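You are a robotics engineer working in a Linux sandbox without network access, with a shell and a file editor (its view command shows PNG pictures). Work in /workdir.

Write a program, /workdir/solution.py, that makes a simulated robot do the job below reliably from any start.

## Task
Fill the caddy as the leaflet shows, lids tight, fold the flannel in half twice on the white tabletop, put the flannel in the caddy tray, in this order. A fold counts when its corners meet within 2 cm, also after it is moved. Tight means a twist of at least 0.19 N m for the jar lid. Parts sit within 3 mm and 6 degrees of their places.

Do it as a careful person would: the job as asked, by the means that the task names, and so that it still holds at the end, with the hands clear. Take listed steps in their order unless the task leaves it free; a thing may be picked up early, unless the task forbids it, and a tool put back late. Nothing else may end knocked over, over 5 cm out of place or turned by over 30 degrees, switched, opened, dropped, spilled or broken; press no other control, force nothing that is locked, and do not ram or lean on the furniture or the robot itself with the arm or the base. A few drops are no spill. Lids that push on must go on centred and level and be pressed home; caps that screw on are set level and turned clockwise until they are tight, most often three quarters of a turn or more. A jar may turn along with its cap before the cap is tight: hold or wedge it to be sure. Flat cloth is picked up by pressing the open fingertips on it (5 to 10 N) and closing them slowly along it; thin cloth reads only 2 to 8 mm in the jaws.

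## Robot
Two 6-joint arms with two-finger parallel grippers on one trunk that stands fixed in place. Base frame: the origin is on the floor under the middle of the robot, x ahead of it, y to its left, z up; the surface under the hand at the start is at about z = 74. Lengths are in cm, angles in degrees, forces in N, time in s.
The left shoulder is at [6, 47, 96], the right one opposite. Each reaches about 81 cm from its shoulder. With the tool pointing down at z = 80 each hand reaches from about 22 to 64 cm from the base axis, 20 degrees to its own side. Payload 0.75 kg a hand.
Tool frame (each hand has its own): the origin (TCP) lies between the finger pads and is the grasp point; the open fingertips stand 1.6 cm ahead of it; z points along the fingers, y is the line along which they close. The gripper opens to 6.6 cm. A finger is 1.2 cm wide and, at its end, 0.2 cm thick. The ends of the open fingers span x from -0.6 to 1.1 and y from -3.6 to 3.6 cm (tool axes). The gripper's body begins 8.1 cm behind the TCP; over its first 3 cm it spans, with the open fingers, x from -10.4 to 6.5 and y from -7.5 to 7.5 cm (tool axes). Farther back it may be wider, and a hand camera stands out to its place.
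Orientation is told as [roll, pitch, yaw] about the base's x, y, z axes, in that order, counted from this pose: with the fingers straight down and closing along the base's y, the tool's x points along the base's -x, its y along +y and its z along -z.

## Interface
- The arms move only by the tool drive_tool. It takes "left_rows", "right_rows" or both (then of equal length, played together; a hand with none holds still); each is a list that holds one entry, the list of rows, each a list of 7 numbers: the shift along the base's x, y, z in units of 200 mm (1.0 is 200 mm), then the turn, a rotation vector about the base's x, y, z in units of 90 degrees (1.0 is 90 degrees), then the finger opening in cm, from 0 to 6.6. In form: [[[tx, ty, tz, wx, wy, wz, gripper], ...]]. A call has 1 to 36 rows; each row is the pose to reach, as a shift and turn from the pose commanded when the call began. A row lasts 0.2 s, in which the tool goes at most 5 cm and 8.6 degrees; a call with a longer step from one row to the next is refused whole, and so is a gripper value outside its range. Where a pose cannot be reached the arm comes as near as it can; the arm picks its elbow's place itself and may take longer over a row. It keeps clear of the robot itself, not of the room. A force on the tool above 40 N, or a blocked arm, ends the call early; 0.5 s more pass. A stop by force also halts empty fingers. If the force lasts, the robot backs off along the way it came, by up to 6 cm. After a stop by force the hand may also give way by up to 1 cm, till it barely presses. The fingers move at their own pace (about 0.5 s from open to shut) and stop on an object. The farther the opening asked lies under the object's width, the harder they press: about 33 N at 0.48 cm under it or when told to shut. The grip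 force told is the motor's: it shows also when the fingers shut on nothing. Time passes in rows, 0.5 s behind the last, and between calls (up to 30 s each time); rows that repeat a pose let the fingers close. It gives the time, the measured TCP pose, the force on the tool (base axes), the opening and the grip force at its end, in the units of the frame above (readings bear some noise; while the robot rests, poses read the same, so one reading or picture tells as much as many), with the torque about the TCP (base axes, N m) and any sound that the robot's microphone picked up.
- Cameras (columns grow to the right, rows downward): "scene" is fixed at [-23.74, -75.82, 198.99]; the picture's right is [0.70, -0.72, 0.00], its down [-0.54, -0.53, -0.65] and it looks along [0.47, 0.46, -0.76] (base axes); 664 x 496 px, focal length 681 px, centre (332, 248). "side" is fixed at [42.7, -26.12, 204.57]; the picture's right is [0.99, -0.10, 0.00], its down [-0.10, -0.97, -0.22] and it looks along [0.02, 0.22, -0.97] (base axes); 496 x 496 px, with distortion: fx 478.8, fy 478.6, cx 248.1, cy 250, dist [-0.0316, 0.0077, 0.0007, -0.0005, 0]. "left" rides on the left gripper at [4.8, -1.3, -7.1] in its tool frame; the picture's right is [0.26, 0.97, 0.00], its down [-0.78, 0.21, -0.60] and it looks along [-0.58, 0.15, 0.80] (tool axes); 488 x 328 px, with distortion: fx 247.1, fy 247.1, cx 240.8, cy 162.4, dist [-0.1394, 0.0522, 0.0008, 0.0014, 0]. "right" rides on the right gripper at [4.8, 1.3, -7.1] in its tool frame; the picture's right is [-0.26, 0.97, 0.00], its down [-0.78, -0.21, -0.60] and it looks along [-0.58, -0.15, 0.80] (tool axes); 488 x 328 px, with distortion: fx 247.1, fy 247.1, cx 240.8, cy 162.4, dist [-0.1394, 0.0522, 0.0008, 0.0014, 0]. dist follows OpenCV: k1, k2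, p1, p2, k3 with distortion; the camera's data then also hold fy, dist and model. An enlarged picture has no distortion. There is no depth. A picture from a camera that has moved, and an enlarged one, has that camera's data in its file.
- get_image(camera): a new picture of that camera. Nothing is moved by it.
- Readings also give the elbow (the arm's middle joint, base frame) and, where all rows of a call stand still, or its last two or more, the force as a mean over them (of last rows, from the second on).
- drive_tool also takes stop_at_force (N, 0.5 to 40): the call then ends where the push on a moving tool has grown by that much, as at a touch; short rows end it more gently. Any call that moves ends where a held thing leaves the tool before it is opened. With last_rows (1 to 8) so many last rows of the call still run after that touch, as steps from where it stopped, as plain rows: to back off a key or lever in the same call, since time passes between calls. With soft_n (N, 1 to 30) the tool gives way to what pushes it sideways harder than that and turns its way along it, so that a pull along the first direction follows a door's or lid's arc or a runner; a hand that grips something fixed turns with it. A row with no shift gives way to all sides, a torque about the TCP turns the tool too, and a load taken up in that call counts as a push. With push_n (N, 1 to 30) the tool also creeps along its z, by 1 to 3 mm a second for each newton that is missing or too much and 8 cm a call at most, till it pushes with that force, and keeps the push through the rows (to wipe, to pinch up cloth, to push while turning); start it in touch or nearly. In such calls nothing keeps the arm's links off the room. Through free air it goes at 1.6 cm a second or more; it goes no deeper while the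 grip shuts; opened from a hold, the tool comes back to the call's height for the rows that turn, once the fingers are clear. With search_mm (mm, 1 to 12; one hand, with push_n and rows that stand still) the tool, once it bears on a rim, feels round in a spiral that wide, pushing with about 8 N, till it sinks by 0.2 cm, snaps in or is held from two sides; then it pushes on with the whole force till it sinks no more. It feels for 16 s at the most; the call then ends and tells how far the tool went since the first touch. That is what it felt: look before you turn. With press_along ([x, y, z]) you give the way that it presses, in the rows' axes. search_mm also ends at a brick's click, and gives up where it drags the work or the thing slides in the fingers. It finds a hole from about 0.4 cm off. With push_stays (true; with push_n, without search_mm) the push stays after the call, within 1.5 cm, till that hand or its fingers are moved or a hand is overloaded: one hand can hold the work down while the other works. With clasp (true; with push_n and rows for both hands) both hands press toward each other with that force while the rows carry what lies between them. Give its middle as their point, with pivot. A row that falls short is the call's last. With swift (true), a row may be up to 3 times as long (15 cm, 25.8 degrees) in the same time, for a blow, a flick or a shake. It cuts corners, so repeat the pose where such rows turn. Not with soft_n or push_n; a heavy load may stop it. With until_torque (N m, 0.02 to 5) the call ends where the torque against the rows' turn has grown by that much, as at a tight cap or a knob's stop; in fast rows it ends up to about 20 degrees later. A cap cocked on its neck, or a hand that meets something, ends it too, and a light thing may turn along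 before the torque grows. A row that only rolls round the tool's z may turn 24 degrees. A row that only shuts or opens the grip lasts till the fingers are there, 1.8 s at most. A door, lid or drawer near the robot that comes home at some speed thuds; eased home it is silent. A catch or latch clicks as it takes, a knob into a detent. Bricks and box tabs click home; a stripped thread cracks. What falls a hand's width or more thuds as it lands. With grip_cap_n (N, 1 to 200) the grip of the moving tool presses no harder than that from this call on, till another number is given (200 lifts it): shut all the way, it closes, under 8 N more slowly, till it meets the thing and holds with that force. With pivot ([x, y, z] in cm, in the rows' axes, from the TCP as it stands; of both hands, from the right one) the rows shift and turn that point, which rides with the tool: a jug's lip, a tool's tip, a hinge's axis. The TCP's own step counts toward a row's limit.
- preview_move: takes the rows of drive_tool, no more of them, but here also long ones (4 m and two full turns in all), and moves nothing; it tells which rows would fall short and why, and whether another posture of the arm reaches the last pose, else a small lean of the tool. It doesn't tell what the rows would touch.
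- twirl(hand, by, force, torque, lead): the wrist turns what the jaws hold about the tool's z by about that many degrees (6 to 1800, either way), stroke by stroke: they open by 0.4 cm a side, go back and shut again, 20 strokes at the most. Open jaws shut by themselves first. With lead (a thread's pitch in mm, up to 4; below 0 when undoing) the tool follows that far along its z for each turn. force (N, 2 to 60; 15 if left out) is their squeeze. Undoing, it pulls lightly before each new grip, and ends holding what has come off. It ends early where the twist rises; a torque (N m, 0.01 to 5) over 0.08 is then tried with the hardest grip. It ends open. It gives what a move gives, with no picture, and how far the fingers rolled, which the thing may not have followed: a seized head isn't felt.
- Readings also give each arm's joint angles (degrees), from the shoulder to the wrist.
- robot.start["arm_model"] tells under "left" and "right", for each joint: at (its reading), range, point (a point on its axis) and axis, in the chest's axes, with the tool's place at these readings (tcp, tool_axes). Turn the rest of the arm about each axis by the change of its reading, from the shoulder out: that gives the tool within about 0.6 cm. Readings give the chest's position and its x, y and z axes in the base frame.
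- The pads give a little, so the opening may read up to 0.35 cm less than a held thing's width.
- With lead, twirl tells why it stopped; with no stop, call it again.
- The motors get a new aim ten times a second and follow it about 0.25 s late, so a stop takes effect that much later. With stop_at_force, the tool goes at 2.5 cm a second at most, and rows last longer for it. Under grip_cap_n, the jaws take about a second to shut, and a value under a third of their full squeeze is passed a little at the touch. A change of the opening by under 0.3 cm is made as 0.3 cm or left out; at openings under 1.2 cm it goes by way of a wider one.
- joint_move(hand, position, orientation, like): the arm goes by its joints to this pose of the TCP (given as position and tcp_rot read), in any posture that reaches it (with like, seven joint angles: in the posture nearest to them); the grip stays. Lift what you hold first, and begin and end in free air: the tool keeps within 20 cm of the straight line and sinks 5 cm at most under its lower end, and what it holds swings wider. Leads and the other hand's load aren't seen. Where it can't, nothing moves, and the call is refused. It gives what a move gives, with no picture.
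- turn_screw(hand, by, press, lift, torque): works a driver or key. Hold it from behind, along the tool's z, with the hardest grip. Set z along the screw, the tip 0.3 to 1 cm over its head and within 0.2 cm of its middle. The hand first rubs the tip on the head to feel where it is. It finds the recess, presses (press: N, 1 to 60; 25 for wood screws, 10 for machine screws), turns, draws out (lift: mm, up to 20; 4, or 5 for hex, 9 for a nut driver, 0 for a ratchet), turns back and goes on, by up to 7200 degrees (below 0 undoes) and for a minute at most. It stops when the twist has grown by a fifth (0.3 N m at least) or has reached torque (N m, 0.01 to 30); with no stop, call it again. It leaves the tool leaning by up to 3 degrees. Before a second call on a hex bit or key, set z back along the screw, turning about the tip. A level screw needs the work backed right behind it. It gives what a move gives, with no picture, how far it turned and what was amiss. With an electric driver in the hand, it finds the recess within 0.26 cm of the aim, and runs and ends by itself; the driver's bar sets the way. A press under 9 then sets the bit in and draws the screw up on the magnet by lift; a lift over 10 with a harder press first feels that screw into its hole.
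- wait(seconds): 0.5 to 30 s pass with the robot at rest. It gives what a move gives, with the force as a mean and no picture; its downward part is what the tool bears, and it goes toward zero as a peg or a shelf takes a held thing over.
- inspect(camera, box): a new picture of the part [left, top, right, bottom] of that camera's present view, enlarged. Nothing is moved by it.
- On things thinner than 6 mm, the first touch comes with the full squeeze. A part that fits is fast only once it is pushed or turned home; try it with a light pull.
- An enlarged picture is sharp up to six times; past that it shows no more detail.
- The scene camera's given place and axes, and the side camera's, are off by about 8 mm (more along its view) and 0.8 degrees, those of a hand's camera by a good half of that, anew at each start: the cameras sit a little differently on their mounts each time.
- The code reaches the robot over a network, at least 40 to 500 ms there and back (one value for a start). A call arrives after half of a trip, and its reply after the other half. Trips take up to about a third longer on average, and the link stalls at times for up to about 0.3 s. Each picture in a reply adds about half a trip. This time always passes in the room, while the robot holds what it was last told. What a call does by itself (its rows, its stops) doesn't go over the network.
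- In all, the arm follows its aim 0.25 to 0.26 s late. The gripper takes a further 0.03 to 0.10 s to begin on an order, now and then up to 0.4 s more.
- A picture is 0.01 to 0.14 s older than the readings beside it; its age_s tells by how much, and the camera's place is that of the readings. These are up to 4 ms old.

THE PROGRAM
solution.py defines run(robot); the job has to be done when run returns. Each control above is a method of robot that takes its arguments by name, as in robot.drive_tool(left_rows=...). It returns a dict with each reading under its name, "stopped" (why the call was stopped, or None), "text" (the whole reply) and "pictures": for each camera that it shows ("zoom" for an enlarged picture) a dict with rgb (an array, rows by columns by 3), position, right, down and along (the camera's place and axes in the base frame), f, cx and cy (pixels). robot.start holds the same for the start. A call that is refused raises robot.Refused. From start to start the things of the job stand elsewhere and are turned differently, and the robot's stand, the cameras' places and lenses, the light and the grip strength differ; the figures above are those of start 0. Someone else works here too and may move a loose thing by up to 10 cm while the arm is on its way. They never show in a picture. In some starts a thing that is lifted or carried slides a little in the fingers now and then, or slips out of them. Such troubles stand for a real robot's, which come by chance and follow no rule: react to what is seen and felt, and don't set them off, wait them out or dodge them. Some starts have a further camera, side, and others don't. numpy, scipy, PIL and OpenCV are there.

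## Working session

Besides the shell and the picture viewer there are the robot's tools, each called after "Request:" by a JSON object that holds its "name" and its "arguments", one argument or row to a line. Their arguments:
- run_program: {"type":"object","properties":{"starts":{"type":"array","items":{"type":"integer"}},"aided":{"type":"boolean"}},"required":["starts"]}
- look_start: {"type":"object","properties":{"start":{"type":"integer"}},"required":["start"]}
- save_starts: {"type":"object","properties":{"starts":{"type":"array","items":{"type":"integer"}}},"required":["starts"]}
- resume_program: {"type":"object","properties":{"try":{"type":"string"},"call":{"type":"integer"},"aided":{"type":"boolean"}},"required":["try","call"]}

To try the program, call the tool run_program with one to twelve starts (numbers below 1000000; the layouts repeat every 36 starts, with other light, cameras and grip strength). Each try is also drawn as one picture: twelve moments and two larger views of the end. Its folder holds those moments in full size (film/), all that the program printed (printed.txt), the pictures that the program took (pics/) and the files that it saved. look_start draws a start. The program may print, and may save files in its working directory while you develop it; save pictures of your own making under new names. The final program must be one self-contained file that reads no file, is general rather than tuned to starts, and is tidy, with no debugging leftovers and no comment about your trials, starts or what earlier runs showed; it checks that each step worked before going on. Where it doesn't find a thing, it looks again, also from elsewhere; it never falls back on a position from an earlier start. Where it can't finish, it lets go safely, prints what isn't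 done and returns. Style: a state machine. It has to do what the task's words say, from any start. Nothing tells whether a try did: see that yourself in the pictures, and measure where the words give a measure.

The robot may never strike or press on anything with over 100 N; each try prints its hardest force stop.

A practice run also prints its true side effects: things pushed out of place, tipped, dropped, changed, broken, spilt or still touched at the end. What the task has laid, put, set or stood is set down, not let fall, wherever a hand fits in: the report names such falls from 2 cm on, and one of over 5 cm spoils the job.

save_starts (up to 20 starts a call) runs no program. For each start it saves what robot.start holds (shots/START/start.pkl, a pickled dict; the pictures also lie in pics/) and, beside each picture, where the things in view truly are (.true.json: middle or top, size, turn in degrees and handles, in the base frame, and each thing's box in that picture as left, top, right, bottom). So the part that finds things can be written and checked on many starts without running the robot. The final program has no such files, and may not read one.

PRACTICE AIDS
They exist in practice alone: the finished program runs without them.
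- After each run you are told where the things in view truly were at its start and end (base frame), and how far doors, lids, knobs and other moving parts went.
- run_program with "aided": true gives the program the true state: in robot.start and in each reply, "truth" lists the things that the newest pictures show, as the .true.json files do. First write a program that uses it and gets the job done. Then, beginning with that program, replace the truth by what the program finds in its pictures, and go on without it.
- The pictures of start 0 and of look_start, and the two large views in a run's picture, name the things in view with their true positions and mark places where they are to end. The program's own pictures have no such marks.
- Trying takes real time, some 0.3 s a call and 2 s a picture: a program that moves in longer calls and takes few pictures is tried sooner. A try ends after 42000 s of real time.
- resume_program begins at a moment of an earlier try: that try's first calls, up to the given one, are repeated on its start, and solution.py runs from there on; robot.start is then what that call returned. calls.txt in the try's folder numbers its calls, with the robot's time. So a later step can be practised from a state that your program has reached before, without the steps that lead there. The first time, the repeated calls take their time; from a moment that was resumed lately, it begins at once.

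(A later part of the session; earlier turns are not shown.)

```bash
cd /workdir && cat dev/cl0.py dev/cl1.py | cut -c1-330
```

```text
def edge_at(view,p,inward):
    s=np.arange(-4,4,.05); P=at_height(p,74.1)+s[:,None]*inward
    m=sample(view.material('purple'),view.project(P))>.5
    return P[np.argmax(m)]
def tip_pose(R,p):
    low=max((R@np.array([x,0,1.6]))[2]*-1 for x in (-.6,.6))
    o=np.array(p,float)-R@np.array([0,0,1.6]); o[2]=p[2]+low
    return frame(R,o)
COMPL=np.radians([0.14,0.14,0.11,0.42,0.40,0.4])
def pressed(arm,q,force):
    return q+COMPL*arm.kin.torques(q,-force*UP,carry(arm.pose_at(q),[0,0,1.6]))
def save(name,view,scale=1):
    cv2.imwrite(name+'.jpg',(np.clip(view.image,0,1.1)**.8/1.08*255).astype(np.uint8)[:,:,::-1])
def corners_true(robot,eyes):
    T=robot.truth; c=T['caddy']; M=eyes.caddy@inverse(table_pose(*c['centre'][:2],c['yaw']))
    return carry(M,T['flannel']['own_corners'])
def both(rig,goals,pace=3.5,grip=None):
    rig.follow({a:a.route(g if isinstance(g,list) else [g],pace) for a,g in goals.items()},None if grip is None else {a:grip for a in goals})
def press_on(rig,paths,F):
    cmd={a:[pressed(a,c,F) for c in a.commands(p)] for a,p in paths.items()}
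    s=rig.play(cmd)
    if s: dbg('STOP',s)
def pinch(rig,spec,w,F=7):
    both(rig,{a:[tip_pose(R,g+5*UP),tip_pose(R,g+1.5*UP)] for a,(R,g) in spec.items()},grip=w)
    both(rig,{a:tip_pose(R,g+.3*UP) for a,(R,g) in spec.items()},pace=1)
    press_on(rig,{a:a.line(tip_pose(R,g),1.0) for a,(R,g) in spec.items()},F)
    dbg('pressed',*[a.place-tip_pose(*spec[a])[:3,3] for a in spec],*[a.force for a in spec])
    s=rig.play({a:[a.q+a.lag]*9 for a in spec},{a:np.linspace(w,0,7)[1:] for a in spec}); dbg('width',s,*[a.width for a in spec])
def arc(a,b,h,n):
    t=np.linspace(0,1,n+1)[1:]; s=(1-np.cos(np.pi*t))/2
    return a+(b-a)*s[:,None]+h*(1-np.abs(2*s-1)**1.5)[:,None]*UP
def shot(robot,eyes,name,at,r=22):
    save(name+'_a',eyes.look('scene',at,r)); C=corners_true(robot,eyes); dbg(name,C.ravel(),robot.truth['flannel'].get('lies_open')); return C
def away(rig):
    both(rig,{a:[shifted(a.pose,8*UP),frame(hand_rotation(a.bearing(p)),p)] for a,p in ((rig.left,np.array([32,38,100.])),(rig.right,np.array([24,-76,102.])))})
def drag(robot,rig,eyes,x=23.9,y=1.0):
    L,Rr=rig.left,rig.right; eyes.look('scene'); C=corners_true(robot,eyes)
    lean=math.radians(10); RS={L:hand_rotation(-math.pi/2,lean),Rr:hand_rotation(math.pi/2,lean)}
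    along=unit(at_height(C[0]-C[1],0)); inward=np.cross(along,UP); W=28.8
    a={L:at_height(C[0]+3*inward-2.5*along,74.2),Rr:at_height(C[1]+3*inward+2.5*along,74.2)}
    b={L:np.array([x+3,y+W/2-2.5,74.2]),Rr:np.array([x+3,y+2.5-W/2,74.2])}
    both(rig,{k:[tip_pose(RS[k],a[k]+12*UP),tip_pose(RS[k],a[k]+1*UP)] for k in a},grip=2.0)
    press_on(rig,{k:k.line(tip_pose(RS[k],a[k]),1.0) for k in a},5)
    press_on(rig,{k:[k.joints_for(tip_pose(RS[k],p)) for p in np.linspace(a[k],b[k],14)] for k in a},5)
    both(rig,{k:tip_pose(RS[k],b[k]+3*UP) for k in a},1.5)
    eyes.look('scene'); return corners_true(robot,eyes)
def pinch2(rig,spec,w,F=7,out=.7,still=1.0):
    """spec: arm -> (R, edge point, outward)"""
    g={a:at_height(e+(out-w/2)*o,74.15) for a,(R,e,o) in spec.items()}; RS={a:spec[a][0] for a in spec}
    both(rig,{a:[tip_pose(RS[a],g[a]+6*UP),tip_pose(RS[a],g[a]+1.8*UP)] for a in spec},grip=w)
    both(rig,{a:tip_pose(RS[a],g[a]+.5*UP) for a in spec},pace=1)
    press_on(rig,{a:a.line(tip_pose(RS[a],g[a]),1.0) for a in spec},F)
    n=8; end={a:g[a]-still*w/2*spec[a][2] for a in spec}
    cmd={a:[pressed(a,c,F) for c in a.commands([a.joints_for(tip_pose(RS[a],p)) for p in np.linspace(g[a],end[a],n+1)[1:]])] for a in spec}
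    s=rig.play({a:c+c[-1:]*2 for a,c in cmd.items()},{a:np.linspace(w,0,n+1)[1:] for a in spec})
    if s: press_on(rig,{a:a.line(tip_pose(RS[a],end[a]),1.0,least=4) for a in spec},F)
    dbg('width',(s or '')[:40],*[a.width for a in spec],*[carry(a.pose,[0,0,1.6])-end[a] for a in spec])
    return end
def peek(robot,eyes,name,at,r=15):
    save(name,eyes.look('side' if 'side' in eyes.fixed else 'scene',at,r)); eyes.look('scene'); C=corners_true(robot,eyes); dbg(name,C.ravel(),robot.truth['flannel'].get('lies_open')); return C
def spread(C): return max(length(a-b) for a in C for b in C)
def pinch3(rig,spec,w,F=7,z=74.15,n=8):
    """spec: arm -> (R, centre point)"""
    g={a:at_height(spec[a][1],z) for a in spec}; RS={a:spec[a][0] for a in spec}
    both(rig,{a:[tip_pose(RS[a],g[a]+6*UP),tip_pose(RS[a],g[a]+2.2*UP)] for a in spec},grip=w)
    both(rig,{a:tip_pose(RS[a],g[a]+.7*UP) for a in spec},pace=1)
    press_on(rig,{a:a.line(tip_pose(RS[a],g[a]),1.0) for a in spec},F); z0=[a.place-tip_pose(RS[a],g[a])[:3,3] for a in spec]
    s=rig.play({a:[a.q+a.lag]*(n+3) for a in spec},{a:np.linspace(w,0,n+1)[1:] for a in spec})
    if s: press_on(rig,{a:a.line(tip_pose(RS[a],g[a]),1.0,least=4) for a in spec},F)
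    dbg('width',(s or '')[:40],*[a.width for a in spec],*z0,*[a.place-tip_pose(RS[a],g[a])[:3,3] for a in spec])
    return g
def lay_path(end,d,hang,run,h,n=22):
    """tips' path that ends at end (+h) after running along d"""
    u=np.linspace(0,1,n)[:,None]
    return end-run*d*(1-u)+UP*(h+(hang-h)*np.sqrt(np.clip(1-u**2,0,1))*.5+(hang-h)*(1-u)*.5)
def tips(rig,RS,P): rig.follow({k:[k.joints_for(tip_pose(RS[k],p)) for p in P[k]] for k in P})
X,Y=np.eye(3)[:2]
def truec(robot,eyes):
    eyes.look('scene'); T=robot.truth
    if not hasattr(eyes,'M'):
        c=[t for t in robot.start['truth'] if t['name']=='caddy'][0]; eyes.M=eyes.caddy@inverse(table_pose(*c['centre'][:2],c['yaw']))
    return carry(eyes.M,T['flannel']['own_corners'])
def fold1(robot,rig,eyes,xend=29,yend=2):
    L,Rr=rig.left,rig.right
    C=drag(robot,rig,eyes,27); lean=math.radians(14)
    along=unit(at_height(C[3]+C[0]-C[2]-C[1],0)); sd=4
    RS={L:hand_rotation(heading(-along),lean),Rr:hand_rotation(heading(along),lean)}
    e={L:(C[3]+C[0])/2-sd*along,Rr:(C[2]+C[1])/2+sd*along}; half=length(e[L]-e[Rr])/2
    both(rig,{k:[shifted(k.pose,6*UP),tip_pose(RS[k],e[k]+8*UP)] for k in e})
    a=pinch3(rig,{k:(RS[k],e[k]) for k in e},4.2)
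    both(rig,{k:tip_pose(RS[k],a[k]+16*UP) for k in e},1.5)
    RS={L:hand_rotation(-math.pi/2,lean),Rr:hand_rotation(math.pi/2,lean)}
    P={k:lay_path(np.array([xend,yend+s*half,74.15]),-X,14,15,.7) for k,s in ((L,1),(Rr,-1))}
    both(rig,{k:tip_pose(RS[k],P[k][0]+UP) for k in e},1.5); tips(rig,RS,P)
    rig.play({k:[k.q+k.lag]*4 for k in a},{k:[1,2,3,4] for k in a})
    both(rig,{k:shifted(k.pose,4*UP-X) for k in a},1.5); away(rig)
    C=truec(robot,eyes); dbg('GAP1',C[3]-C[0],C[2]-C[1]); return C
def pinch4(rig,eyes,arm,R,g,w,F,fade=None,step=.6,name=None,z=74.3):
    g=at_height(g,z)
    rig.move(arm,tip_pose(R,g+6*UP),tip_pose(R,g+2.2*UP),grip=w); rig.move(arm,tip_pose(R,g+.9*UP),pace=1)
    cs=arm.commands(arm.line(tip_pose(R,g),1.0)); rig.play({arm:[pressed(arm,c,F) for c in cs]}); c=cs[-1]
    log=[]; stages=[w,.66*w,.33*w,0] if name else [w,0]
    for k,(a,b) in enumerate(zip(stages,stages[1:])):
        ws=np.linspace(a,b,math.ceil((a-b)/step)+1)[1:]
        Fs=[F if fade is None else np.interp(x,[1.0,2.5],[fade,F]) for x in ws]
        s=rig.play({arm:[pressed(arm,c,f) for f in Fs+Fs[-1:]*(2 if b==0 else 0)]},{arm:ws})
        if s:
            log.append('stop%.1f'%arm.width); arm.grip=arm.width
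            ws=np.linspace(arm.width,b,4)[1:]; rig.play({arm:[pressed(arm,c,Fs[-1])]*5},{arm:ws})
        log.append('%.2f/%.2f'%(arm.width,(arm.place-tip_pose(R,g)[:3,3])[2]))
        if name: save(name+str(k),eyes.look(arm.side,g+UP,5))
    dbg('PINCH',*log); return g
def fold1b(robot,rig,eyes,xend=43,yend=2):
    L,Rr=rig.left,rig.right
    C=drag(robot,rig,eyes,27); lean=math.radians(14)
    along=unit(at_height(C[3]+C[0]-C[2]-C[1],0)); sd=3.3
    RS={L:hand_rotation(heading(-along),lean),Rr:hand_rotation(heading(along),lean)}
    e={L:(C[3]+C[0])/2-sd*along,Rr:(C[2]+C[1])/2+sd*along}; half=length(e[L]-e[Rr])/2
    both(rig,{k:[shifted(k.pose,6*UP),tip_pose(RS[k],e[k]+8*UP)] for k in e})
    a=pinch3(rig,{k:(RS[k],e[k]) for k in e},4.2)
    both(rig,{k:tip_pose(RS[k],a[k]+16*UP) for k in e},1.5)
    RS={L:hand_rotation(-math.pi/2,lean),Rr:hand_rotation(math.pi/2,lean)}
    P={k:lay_path(np.array([xend,yend+s*half,74.15]),X,14,15,.7) for k,s in ((L,1),(Rr,-1))}
    both(rig,{k:tip_pose(RS[k],P[k][0]+UP) for k in e},1.5); tips(rig,RS,P)
    rig.play({k:[k.q+k.lag]*4 for k in a},{k:[1,2,3,4] for k in a})
    both(rig,{k:shifted(k.pose,4*UP+X) for k in a},1.5); away(rig)
    C=truec(robot,eyes); dbg('GAP1',(C[3]-C[0])[:2],(C[2]-C[1])[:2]); return C
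def finger_pose(R,p,out,w):
    """pose with the tip of the finger on side 'out' at p"""
    s=np.sign(R[:,1]@out); return frame(R,p-R@np.array([0,s*(w/2+.1),1.6]))
def edge_grab(rig,eyes,arm,e,out,w,d,F,tilt=0,shut=0,name=None):
    yaw=wrap(heading(out)-math.pi/2); yaw=yaw if abs(yaw)<math.pi/2 else wrap(yaw+math.pi)
    R=hand_rotation(yaw,math.radians(tilt),heading(-out)); e=at_height(e,74.05)
    def P(x,h=0): return finger_pose(R,e+(x-d)*out+h*UP,out,x)
    rig.move(arm,P(w,7),P(w,2.4),grip=w); rig.move(arm,P(w,1),pace=1)
    press_on(rig,{arm:arm.line(P(w),1.0)},F); log=[]
    for k,(a,b) in enumerate(((w,w/2),(w/2,shut))):
        ws=np.linspace(a,b,math.ceil((a-b)/.5)+1)[1:]
        cs=[pressed(arm,c,F) for c in arm.commands([arm.joints_for(P(x)) for x in ws])]
        s=rig.play({arm:cs+cs[-1:]*2*k},{arm:ws})
        if s: log.append('stop'); rig.play({arm:cs[-1:]*4},{arm:b})
        log.append('%.2f'%arm.width)
        if name: save(name+str(k),eyes.look(arm.side,carry(arm.pose,[0,0,1]),5))
    return log
def scoop(rig,eyes,arm,e,out,lean=42,deep=2.5,F=4,name=None):
    yaw=wrap(heading(out)-math.pi/2); yaw=yaw if abs(yaw)<math.pi/2 else wrap(yaw+math.pi)
    B=rig.other(arm); hold=at_height(e-9*out,74.2); RB=hand_rotation(B.bearing(hold),math.radians(20))
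    rig.move(B,tip_pose(RB,hold+8*UP),tip_pose(RB,hold+1.5*UP),grip=1.5); press_on(rig,{B:B.line(tip_pose(RB,hold),1.0)},6)
    R=hand_rotation(yaw,math.radians(lean),heading(-out)); e=at_height(e,74.0); w=3.5
    def P(s,h=0,x=w): return finger_pose(R,e+s*out+h*UP,out,x)
    rig.move(arm,P(2,7),P(2,2),grip=w); rig.move(arm,P(2,.7),pace=1); press_on(rig,{arm:arm.line(P(2),1.0)},F)
    press_on(rig,{arm:arm.line(P(-deep),.5)},F)
    if name: save(name+'0',eyes.look(arm.side,carry(arm.pose,[0,0,1]),5))
    ws=np.linspace(w,0,8)[1:]; cs=[pressed(arm,c,F/2) for c in arm.commands([arm.joints_for(P(-deep,0,x)) for x in ws])]
    s=rig.play({arm:cs+cs[-1:]*2},{arm:ws})
    if s: rig.play({arm:cs[-1:]*4},{arm:0})
    if name: save(name+'1',eyes.look(arm.side,carry(arm.pose,[0,0,1]),5))
    rig.move(B,shifted(B.pose,5*UP),shifted(B.pose,12*UP+20*out*-1))
    return ['%.2f'%arm.width]
def tip(arm): return carry(arm.pose,[0,0,1.6])
def fold2(robot,rig,eyes,C,side=4.5,w=4.8,tilt=4,rel='a',k=0.0,h=1.1):
    L=rig.left; out=unit(at_height(C[0]+C[3]-C[1]-C[2],0)); fw=np.cross(out,UP)
    c=C[[0,3]]; e=c.mean(0)+side*fw; e=e+out*(max(c@out)-e@out)
    log=edge_grab(rig,eyes,L,e,out,w,w-.7,9,tilt); a=tip(L); R=L.pose[:3,:3]
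    D=truec(robot,eyes); hem=29.7-(a-D[[1,2]].mean(0))@out
    def target(D): return at_height(D[[1,2]].mean(0)+side*fw+(hem+k)*out,74+h)
    b=target(D); span=length((b-a)[:2]); P=arc(a,b+2.5*UP+1.5*out,.42*span,20)
    R=hand_rotation(heading(fw),math.radians(8),heading(-out))
    tips(rig,{L:R},{L:P[:7]}); E=truec(robot,eyes); lifted=E[[0,3],2]-74
    tips(rig,{L:R},{L:P[7:]}); E=truec(robot,eyes); b=target(E); save('s0',eyes.look('scene',b+5*out,12))
    if rel=='c': R=hand_rotation(heading(fw),math.radians(15),heading(out))
    rig.move(L,tip_pose(R,b),pace=1.2)
    rig.set_grip(L,4.0,4)
    if rel=='b': rig.move(L,tip_pose(R,b-(hem+3)*out+.1*UP),pace=1.2)
    rig.move(L,shifted(L.pose,4*UP-1*out),pace=1.5); away(rig)
    F=truec(robot,eyes); save('s1',eyes.look('scene',b+4*out+2*fw,12))
    dbg('FOLD2',*log,'hem',hem,'lift',lifted,'slid',(E-D)[1,:2],(F-E)[1,:2],'gap',(F[[2,0,3]]-F[1])[:,:2].ravel(),'z',F[:,2]-74,'SPREAD',spread(F))
    return F,out,fw
def carry_in(robot,rig,eyes,C,out,fw,side=4,w=5.6,tilt=8,F=9):
    A=rig.right; e=C.mean(0)+side*fw; e=e+out*(min(C@out)-e@out)
    log=edge_grab(rig,eyes,A,e,-out,w,w-.7,F,tilt,name='c'); a=tip(A); p0=A.pose
    mid=C.mean(0)+7.4*(out+fw); D=truec(robot,eyes)
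    rig.move(A,shifted(p0,6*UP+1*out),shifted(p0,20*UP+6*out),pace=1.5); D=truec(robot,eyes); hang=D[:,2]-tip(A)[2]; save('c2',eyes.look('scene',tip(A)-7*UP,13))
    T=robot.truth['caddy']; cad=eyes.M@table_pose(*T['centre'][:2],T['yaw']); tray=carry(cad,[0,4.6,.95]); d=cad[:3,1]
    rot=rot_z(wrap(heading(d)-heading(-out))); off=rot@at_height(e+3.2*out-mid,0); end=tray+off+1.3*UP
    R=rot@hand_rotation(heading(fw)); P=lay_path(end,unit(off),12,14,0)
    rig.move(A,frame(R,at_height(P[0],A.place[2])),pace=2.5); rig.move(A,tip_pose(R,P[0]),pace=1.5); tips(rig,{A:R},{A:P}); save('c3',eyes.look('scene',tray,14))
    rig.set_grip(A,3.0,4); rig.move(A,shifted(A.pose,5*UP),pace=1.5); away(rig); rig.move(A,frame(hand_rotation(1.2),(30,10,100)))
    eyes.look('scene'); save('c4',eyes.look('scene',tray,14)); G=np.array(robot.truth['flannel']['own_corners']); T=robot.truth['caddy']; cad=table_pose(*T['centre'][:2],T['yaw'])
    dbg('CARRY',*log,'hang',hang,'corner',carry(inverse(cad),G.mean(0))-[0,4.6,0],'mid',carry(inverse(cad),robot.truth['flannel']['centre'])-[0,4.6,0],'SPREAD',spread(G))
def square(robot,eyes):
    C=truec(robot,eyes); T=robot.truth['flannel']; O=carry(eyes.M,T['corners']); m=at_height(O.mean(0),74)
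    c=O[length(O-C.mean(0)).argmin()]; u=unit(at_height(m-c,0))
    return C,O,m,rot_z(math.pi/4)@u,rot_z(-math.pi/4)@u
def report(C,out,fw): return np.round(np.stack([(C-C[1])@fw,(C-C[1])@out,C[:,2]-74])[:,[2,0,3]],1).tolist()
def carry_test(robot,rig,eyes,kind,name,w=5.2,tilt=8):
    A=rig.left; C,O,m,out,fw=square(robot,eyes)
    d,side={'b':(out,-2.0*fw),'B':(out,2.0*fw),'c':(fw,-2*out),'e':(unit(out+fw),0*out)}[kind]
    e=m+side; e=e+d*(max(O@d)-e@d)
    log=edge_grab(rig,eyes,A,e,d,w,w-.7,9,tilt,name=name+'g'); a=tip(A); p0=A.pose; H=20 if kind=='e' else 15
    rig.move(A,shifted(p0,6*UP-1*d),shifted(p0,H*UP-6*d),pace=1.5); save(name+'h',eyes.look('scene',tip(A)-7*UP,13))
    off=at_height(a-m,0); end=np.array([37,9,75.2])+off; R=p0[:3,:3]
    P=lay_path(end,unit(off),H-3,H-1,0)
    rig.move(A,tip_pose(R,P[0]+2*UP),pace=1.5); tips(rig,{A:R},{A:P})
    rig.set_grip(A,3.5,4); rig.move(A,shifted(A.pose,5*UP),pace=1.5); away(rig)
    G,O,m,out,fw=square(robot,eyes); save(name+'z',eyes.look('scene',m,13))
    dbg('CARRY',kind,*log,report(G,out,fw),'SPREAD',spread(G))
def sweep(rig,fn,n):
    """fn(u)->{arm:pose}"""
    P=[fn(u) for u in (1-np.cos(np.linspace(0,np.pi,n+1)[1:]))/2]; rig.follow({a:[a.joints_for(p[a]) for p in P] for a in P[0]})
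def tip_at(R,p): return frame(R,p-R@np.array([0,0,1.6]))
def fold1c(robot,rig,eyes,xm=39.5,yend=10.5):
    L,Rr=rig.left,rig.right
    C=drag(robot,rig,eyes,27); lean=math.radians(14)
    along=unit(at_height(C[3]+C[0]-C[2]-C[1],0)); sd=3.3
    RS={L:hand_rotation(heading(-along),lean),Rr:hand_rotation(heading(along),lean)}
    e={L:(C[3]+C[0])/2-sd*along,Rr:(C[2]+C[1])/2+sd*along}; half=length(e[L]-e[Rr])/2
    both(rig,{k:[shifted(k.pose,6*UP),tip_pose(RS[k],e[k]+8*UP)] for k in e})
    a=pinch3(rig,{k:(RS[k],e[k]) for k in e},4.2)
    both(rig,{k:tip_pose(RS[k],a[k]+17*UP) for k in e},1.5); m0=(a[L]+a[Rr])/2+17*UP; h0=heading(along)
    P=lay_path(np.array([xm,yend,74.15]),Y,14,15,.7); m1=P[0]+2*UP
    def poses(m,h,u):
        ax=toward(h); tl=(1-u)*lean*-ax+u*math.radians(24)*toward(-.9); tr=(1-u)*lean*ax+u*math.radians(14)*toward(1.2)
        return {L:tip_at(hand_rotation(h-math.pi,length(tl),heading(tl)),m+half*ax),Rr:tip_at(hand_rotation(h,length(tr),heading(tr)),m-half*ax)}
    sweep(rig,lambda u:poses(m0+(m1-m0)*u,h0*(1-u),u),22)
    Q=[poses(p,0,1) for p in P]; rig.follow({k:[k.joints_for(q[k]) for q in Q] for k in a})
    rig.play({k:[k.q+k.lag]*4 for k in a},{k:[1,2,3,4] for k in a})
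    both(rig,{k:shifted(k.pose,4*UP+Y) for k in a},1.5); away(rig)
    C=truec(robot,eyes); dbg('GAP1',(C[3]-C[0])[:2],(C[2]-C[1])[:2]); return C
def scoop2(rig,eyes,arm,e,out,lean=35,deep=2.5,F=6,hold=7.5,pace=.5,name=None,push=False):
    yaw=wrap(heading(out)-math.pi/2); yaw=yaw if abs(yaw)<math.pi/2 else wrap(yaw+math.pi)
    B=rig.other(arm); hp=at_height(e-hold*out,74.1); RB=hand_rotation(yaw,math.radians(30),heading(out))
    R=hand_rotation(yaw,math.radians(lean),heading(-out)); e=at_height(e,74.0); w=3.0; s0=.6 if push else 1.5
    def P(s,h=0,x=w): return finger_pose(R,e+s*out+h*UP,out,x)
    rig.follow({B:B.route([tip_at(RB,hp+8*UP),tip_at(RB,hp+1.5*UP)],3.5),arm:arm.route([P(s0,7),P(s0,1.5)],3.5)},{B:.3,arm:w})
    rig.play({B:[pressed(B,c,6) for c in B.commands(B.line(tip_at(RB,hp),.8))],arm:[pressed(arm,c,F) for c in arm.commands(arm.line(P(s0),.8))]})
    if push: press_on(rig,{B:B.line(tip_at(RB,hp+(deep+s0)*out),pace)},6); end=s0
    else: press_on(rig,{arm:arm.line(P(-deep),pace)},F); end=-deep
    log=[(arm.place-P(end)[:3,3]).round(2).tolist()]
    if name: save(name+'0',eyes.look(arm.side,carry(arm.pose,[0,0,1]),5))
    ws=np.linspace(w,0,8)[1:]; cs=[pressed(arm,c,2) for c in arm.commands([arm.joints_for(P(end,0,x)) for x in ws])]
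    s=rig.play({arm:cs+cs[-1:]*2},{arm:ws})
    if s: rig.play({arm:cs[-1:]*4},{arm:0})
    if name: save(name+'1',eyes.look(arm.side,carry(arm.pose,[0,0,1]),5))
    rig.move(B,shifted(B.pose,5*UP-3*out),shifted(B.pose,14*UP-16*out))
    return log+['%.2f'%arm.width]
def hang_fold(rig,e,RS,w,F,end,d,z=74.15,h=.7,RS2=None,look=None):
    L,Rr=rig.left,rig.right; half=length(e[L]-e[Rr])/2
    both(rig,{k:[tip_pose(RS[k],e[k]+10*UP)] for k in e})
    a=pinch3(rig,{k:(RS[k],e[k]) for k in e},w,F,z)
    if look: look('a')
    both(rig,{k:tip_pose(RS[k],a[k]+16*UP) for k in e},1.5); RS=RS2 or RS
    if look: look('b')
    P={k:lay_path(at_height(end+s*half*Y,z),d,14,15,h) for k,s in ((L,1),(Rr,-1))}
    both(rig,{k:tip_pose(RS[k],P[k][0]+UP) for k in e},1.5); tips(rig,RS,P)
    rig.play({k:[k.q+k.lag]*4 for k in a},{k:[1,2,3,4] for k in a})
    both(rig,{k:shifted(k.pose,4*UP+d) for k in a},1.5)
def rotate_strip(rig,m0,h0,m1,h1,half=9):
    L,Rr=rig.left,rig.right
    def poses(u,up=0):
        m=at_height(m0+(m1-m0)*u,74.1+up); h=h0+(h1-h0)*u; ax=toward(h); r={}
        for k,s in ((L,1),(Rr,-1)):
            p=m+s*half*ax; t=math.radians(16)*unit(toward(k.bearing(p))-.6*s*ax)
            r[k]=tip_at(hand_rotation(h,length(t),heading(t)),p)
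        return r
    both(rig,{k:[poses(0,10)[k],poses(0,1.5)[k]] for k in rig.arms},grip=.6)
    press_on(rig,{k:k.line(poses(0)[k],.8) for k in rig.arms},4)
    press_on(rig,{k:[k.joints_for(poses(u)[k]) for u in np.linspace(0,1,20)] for k in rig.arms},4)
    both(rig,{k:[poses(1,3)[k],poses(1,10)[k]] for k in rig.arms},2)
def carry2(robot,rig,eyes,kind,w=5.2,tilt=8,back=0,F=7):
    A=rig.right; C=truec(robot,eyes); O=carry(eyes.M,robot.truth['flannel']['corners']); m=at_height(O.mean(0),74); u=unit(at_height(O[length(O-C.mean(0)).argmin()]-m,0))
    d=u if kind=='diag' else rot_z(math.pi/4)@u
    e=C.mean(0)-(0 if kind=='diag' else 2.0)*(rot_z(-math.pi/4)@u); e=e+d*(max(C@d)-e@d)
    log=edge_grab(rig,eyes,A,e,d,w,w-.7,F,tilt,name='c'); a=tip(A); p0=A.pose
    rig.move(A,shifted(p0,6*UP-u),shifted(p0,22*UP-7*u),pace=1.5); D=truec(robot,eyes); hang=D[:,2]-tip(A)[2]; save('c2',eyes.look('scene',tip(A)-7*UP,13))
    T=robot.truth['caddy']; cad=eyes.M@table_pose(*T['centre'][:2],T['yaw']); tray=carry(cad,[0,4.6,.95]); v=unit(cad[:3,1]-cad[:3,0])
    rot=rot_z(wrap(heading(v)-heading(u))); off=rot@at_height(a-m,0); end=tray+off+1.0*UP
    R=rot@p0[:3,:3]; P=lay_path(end,v,13,18,0); R2=turn(np.cross(-rot@d,UP)*math.radians(back))@R
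    rig.move(A,frame(R,at_height(P[0],A.place[2])),pace=2.5); rig.move(A,tip_pose(R2,P[0]),pace=1.5); tips(rig,{A:R2},{A:P}); save('c3',eyes.look('scene',tray,14))
    rig.set_grip(A,3.0,4); rig.move(A,shifted(A.pose,5*UP+v),pace=1.5); rig.move(A,shifted(A.pose,10*UP),frame(hand_rotation(1.2),(30,10,100)))
    G=truec(robot,eyes); save('c4',eyes.look('scene',tray,14)); T=robot.truth['caddy']; cad=eyes.M@table_pose(*T['centre'][:2],T['yaw'])
    dbg('CARRY',*log,'hang',hang,'corners',(carry(inverse(cad),G)-[0,4.6,.95]).round(1).tolist(),'SPREAD',spread(G))
```

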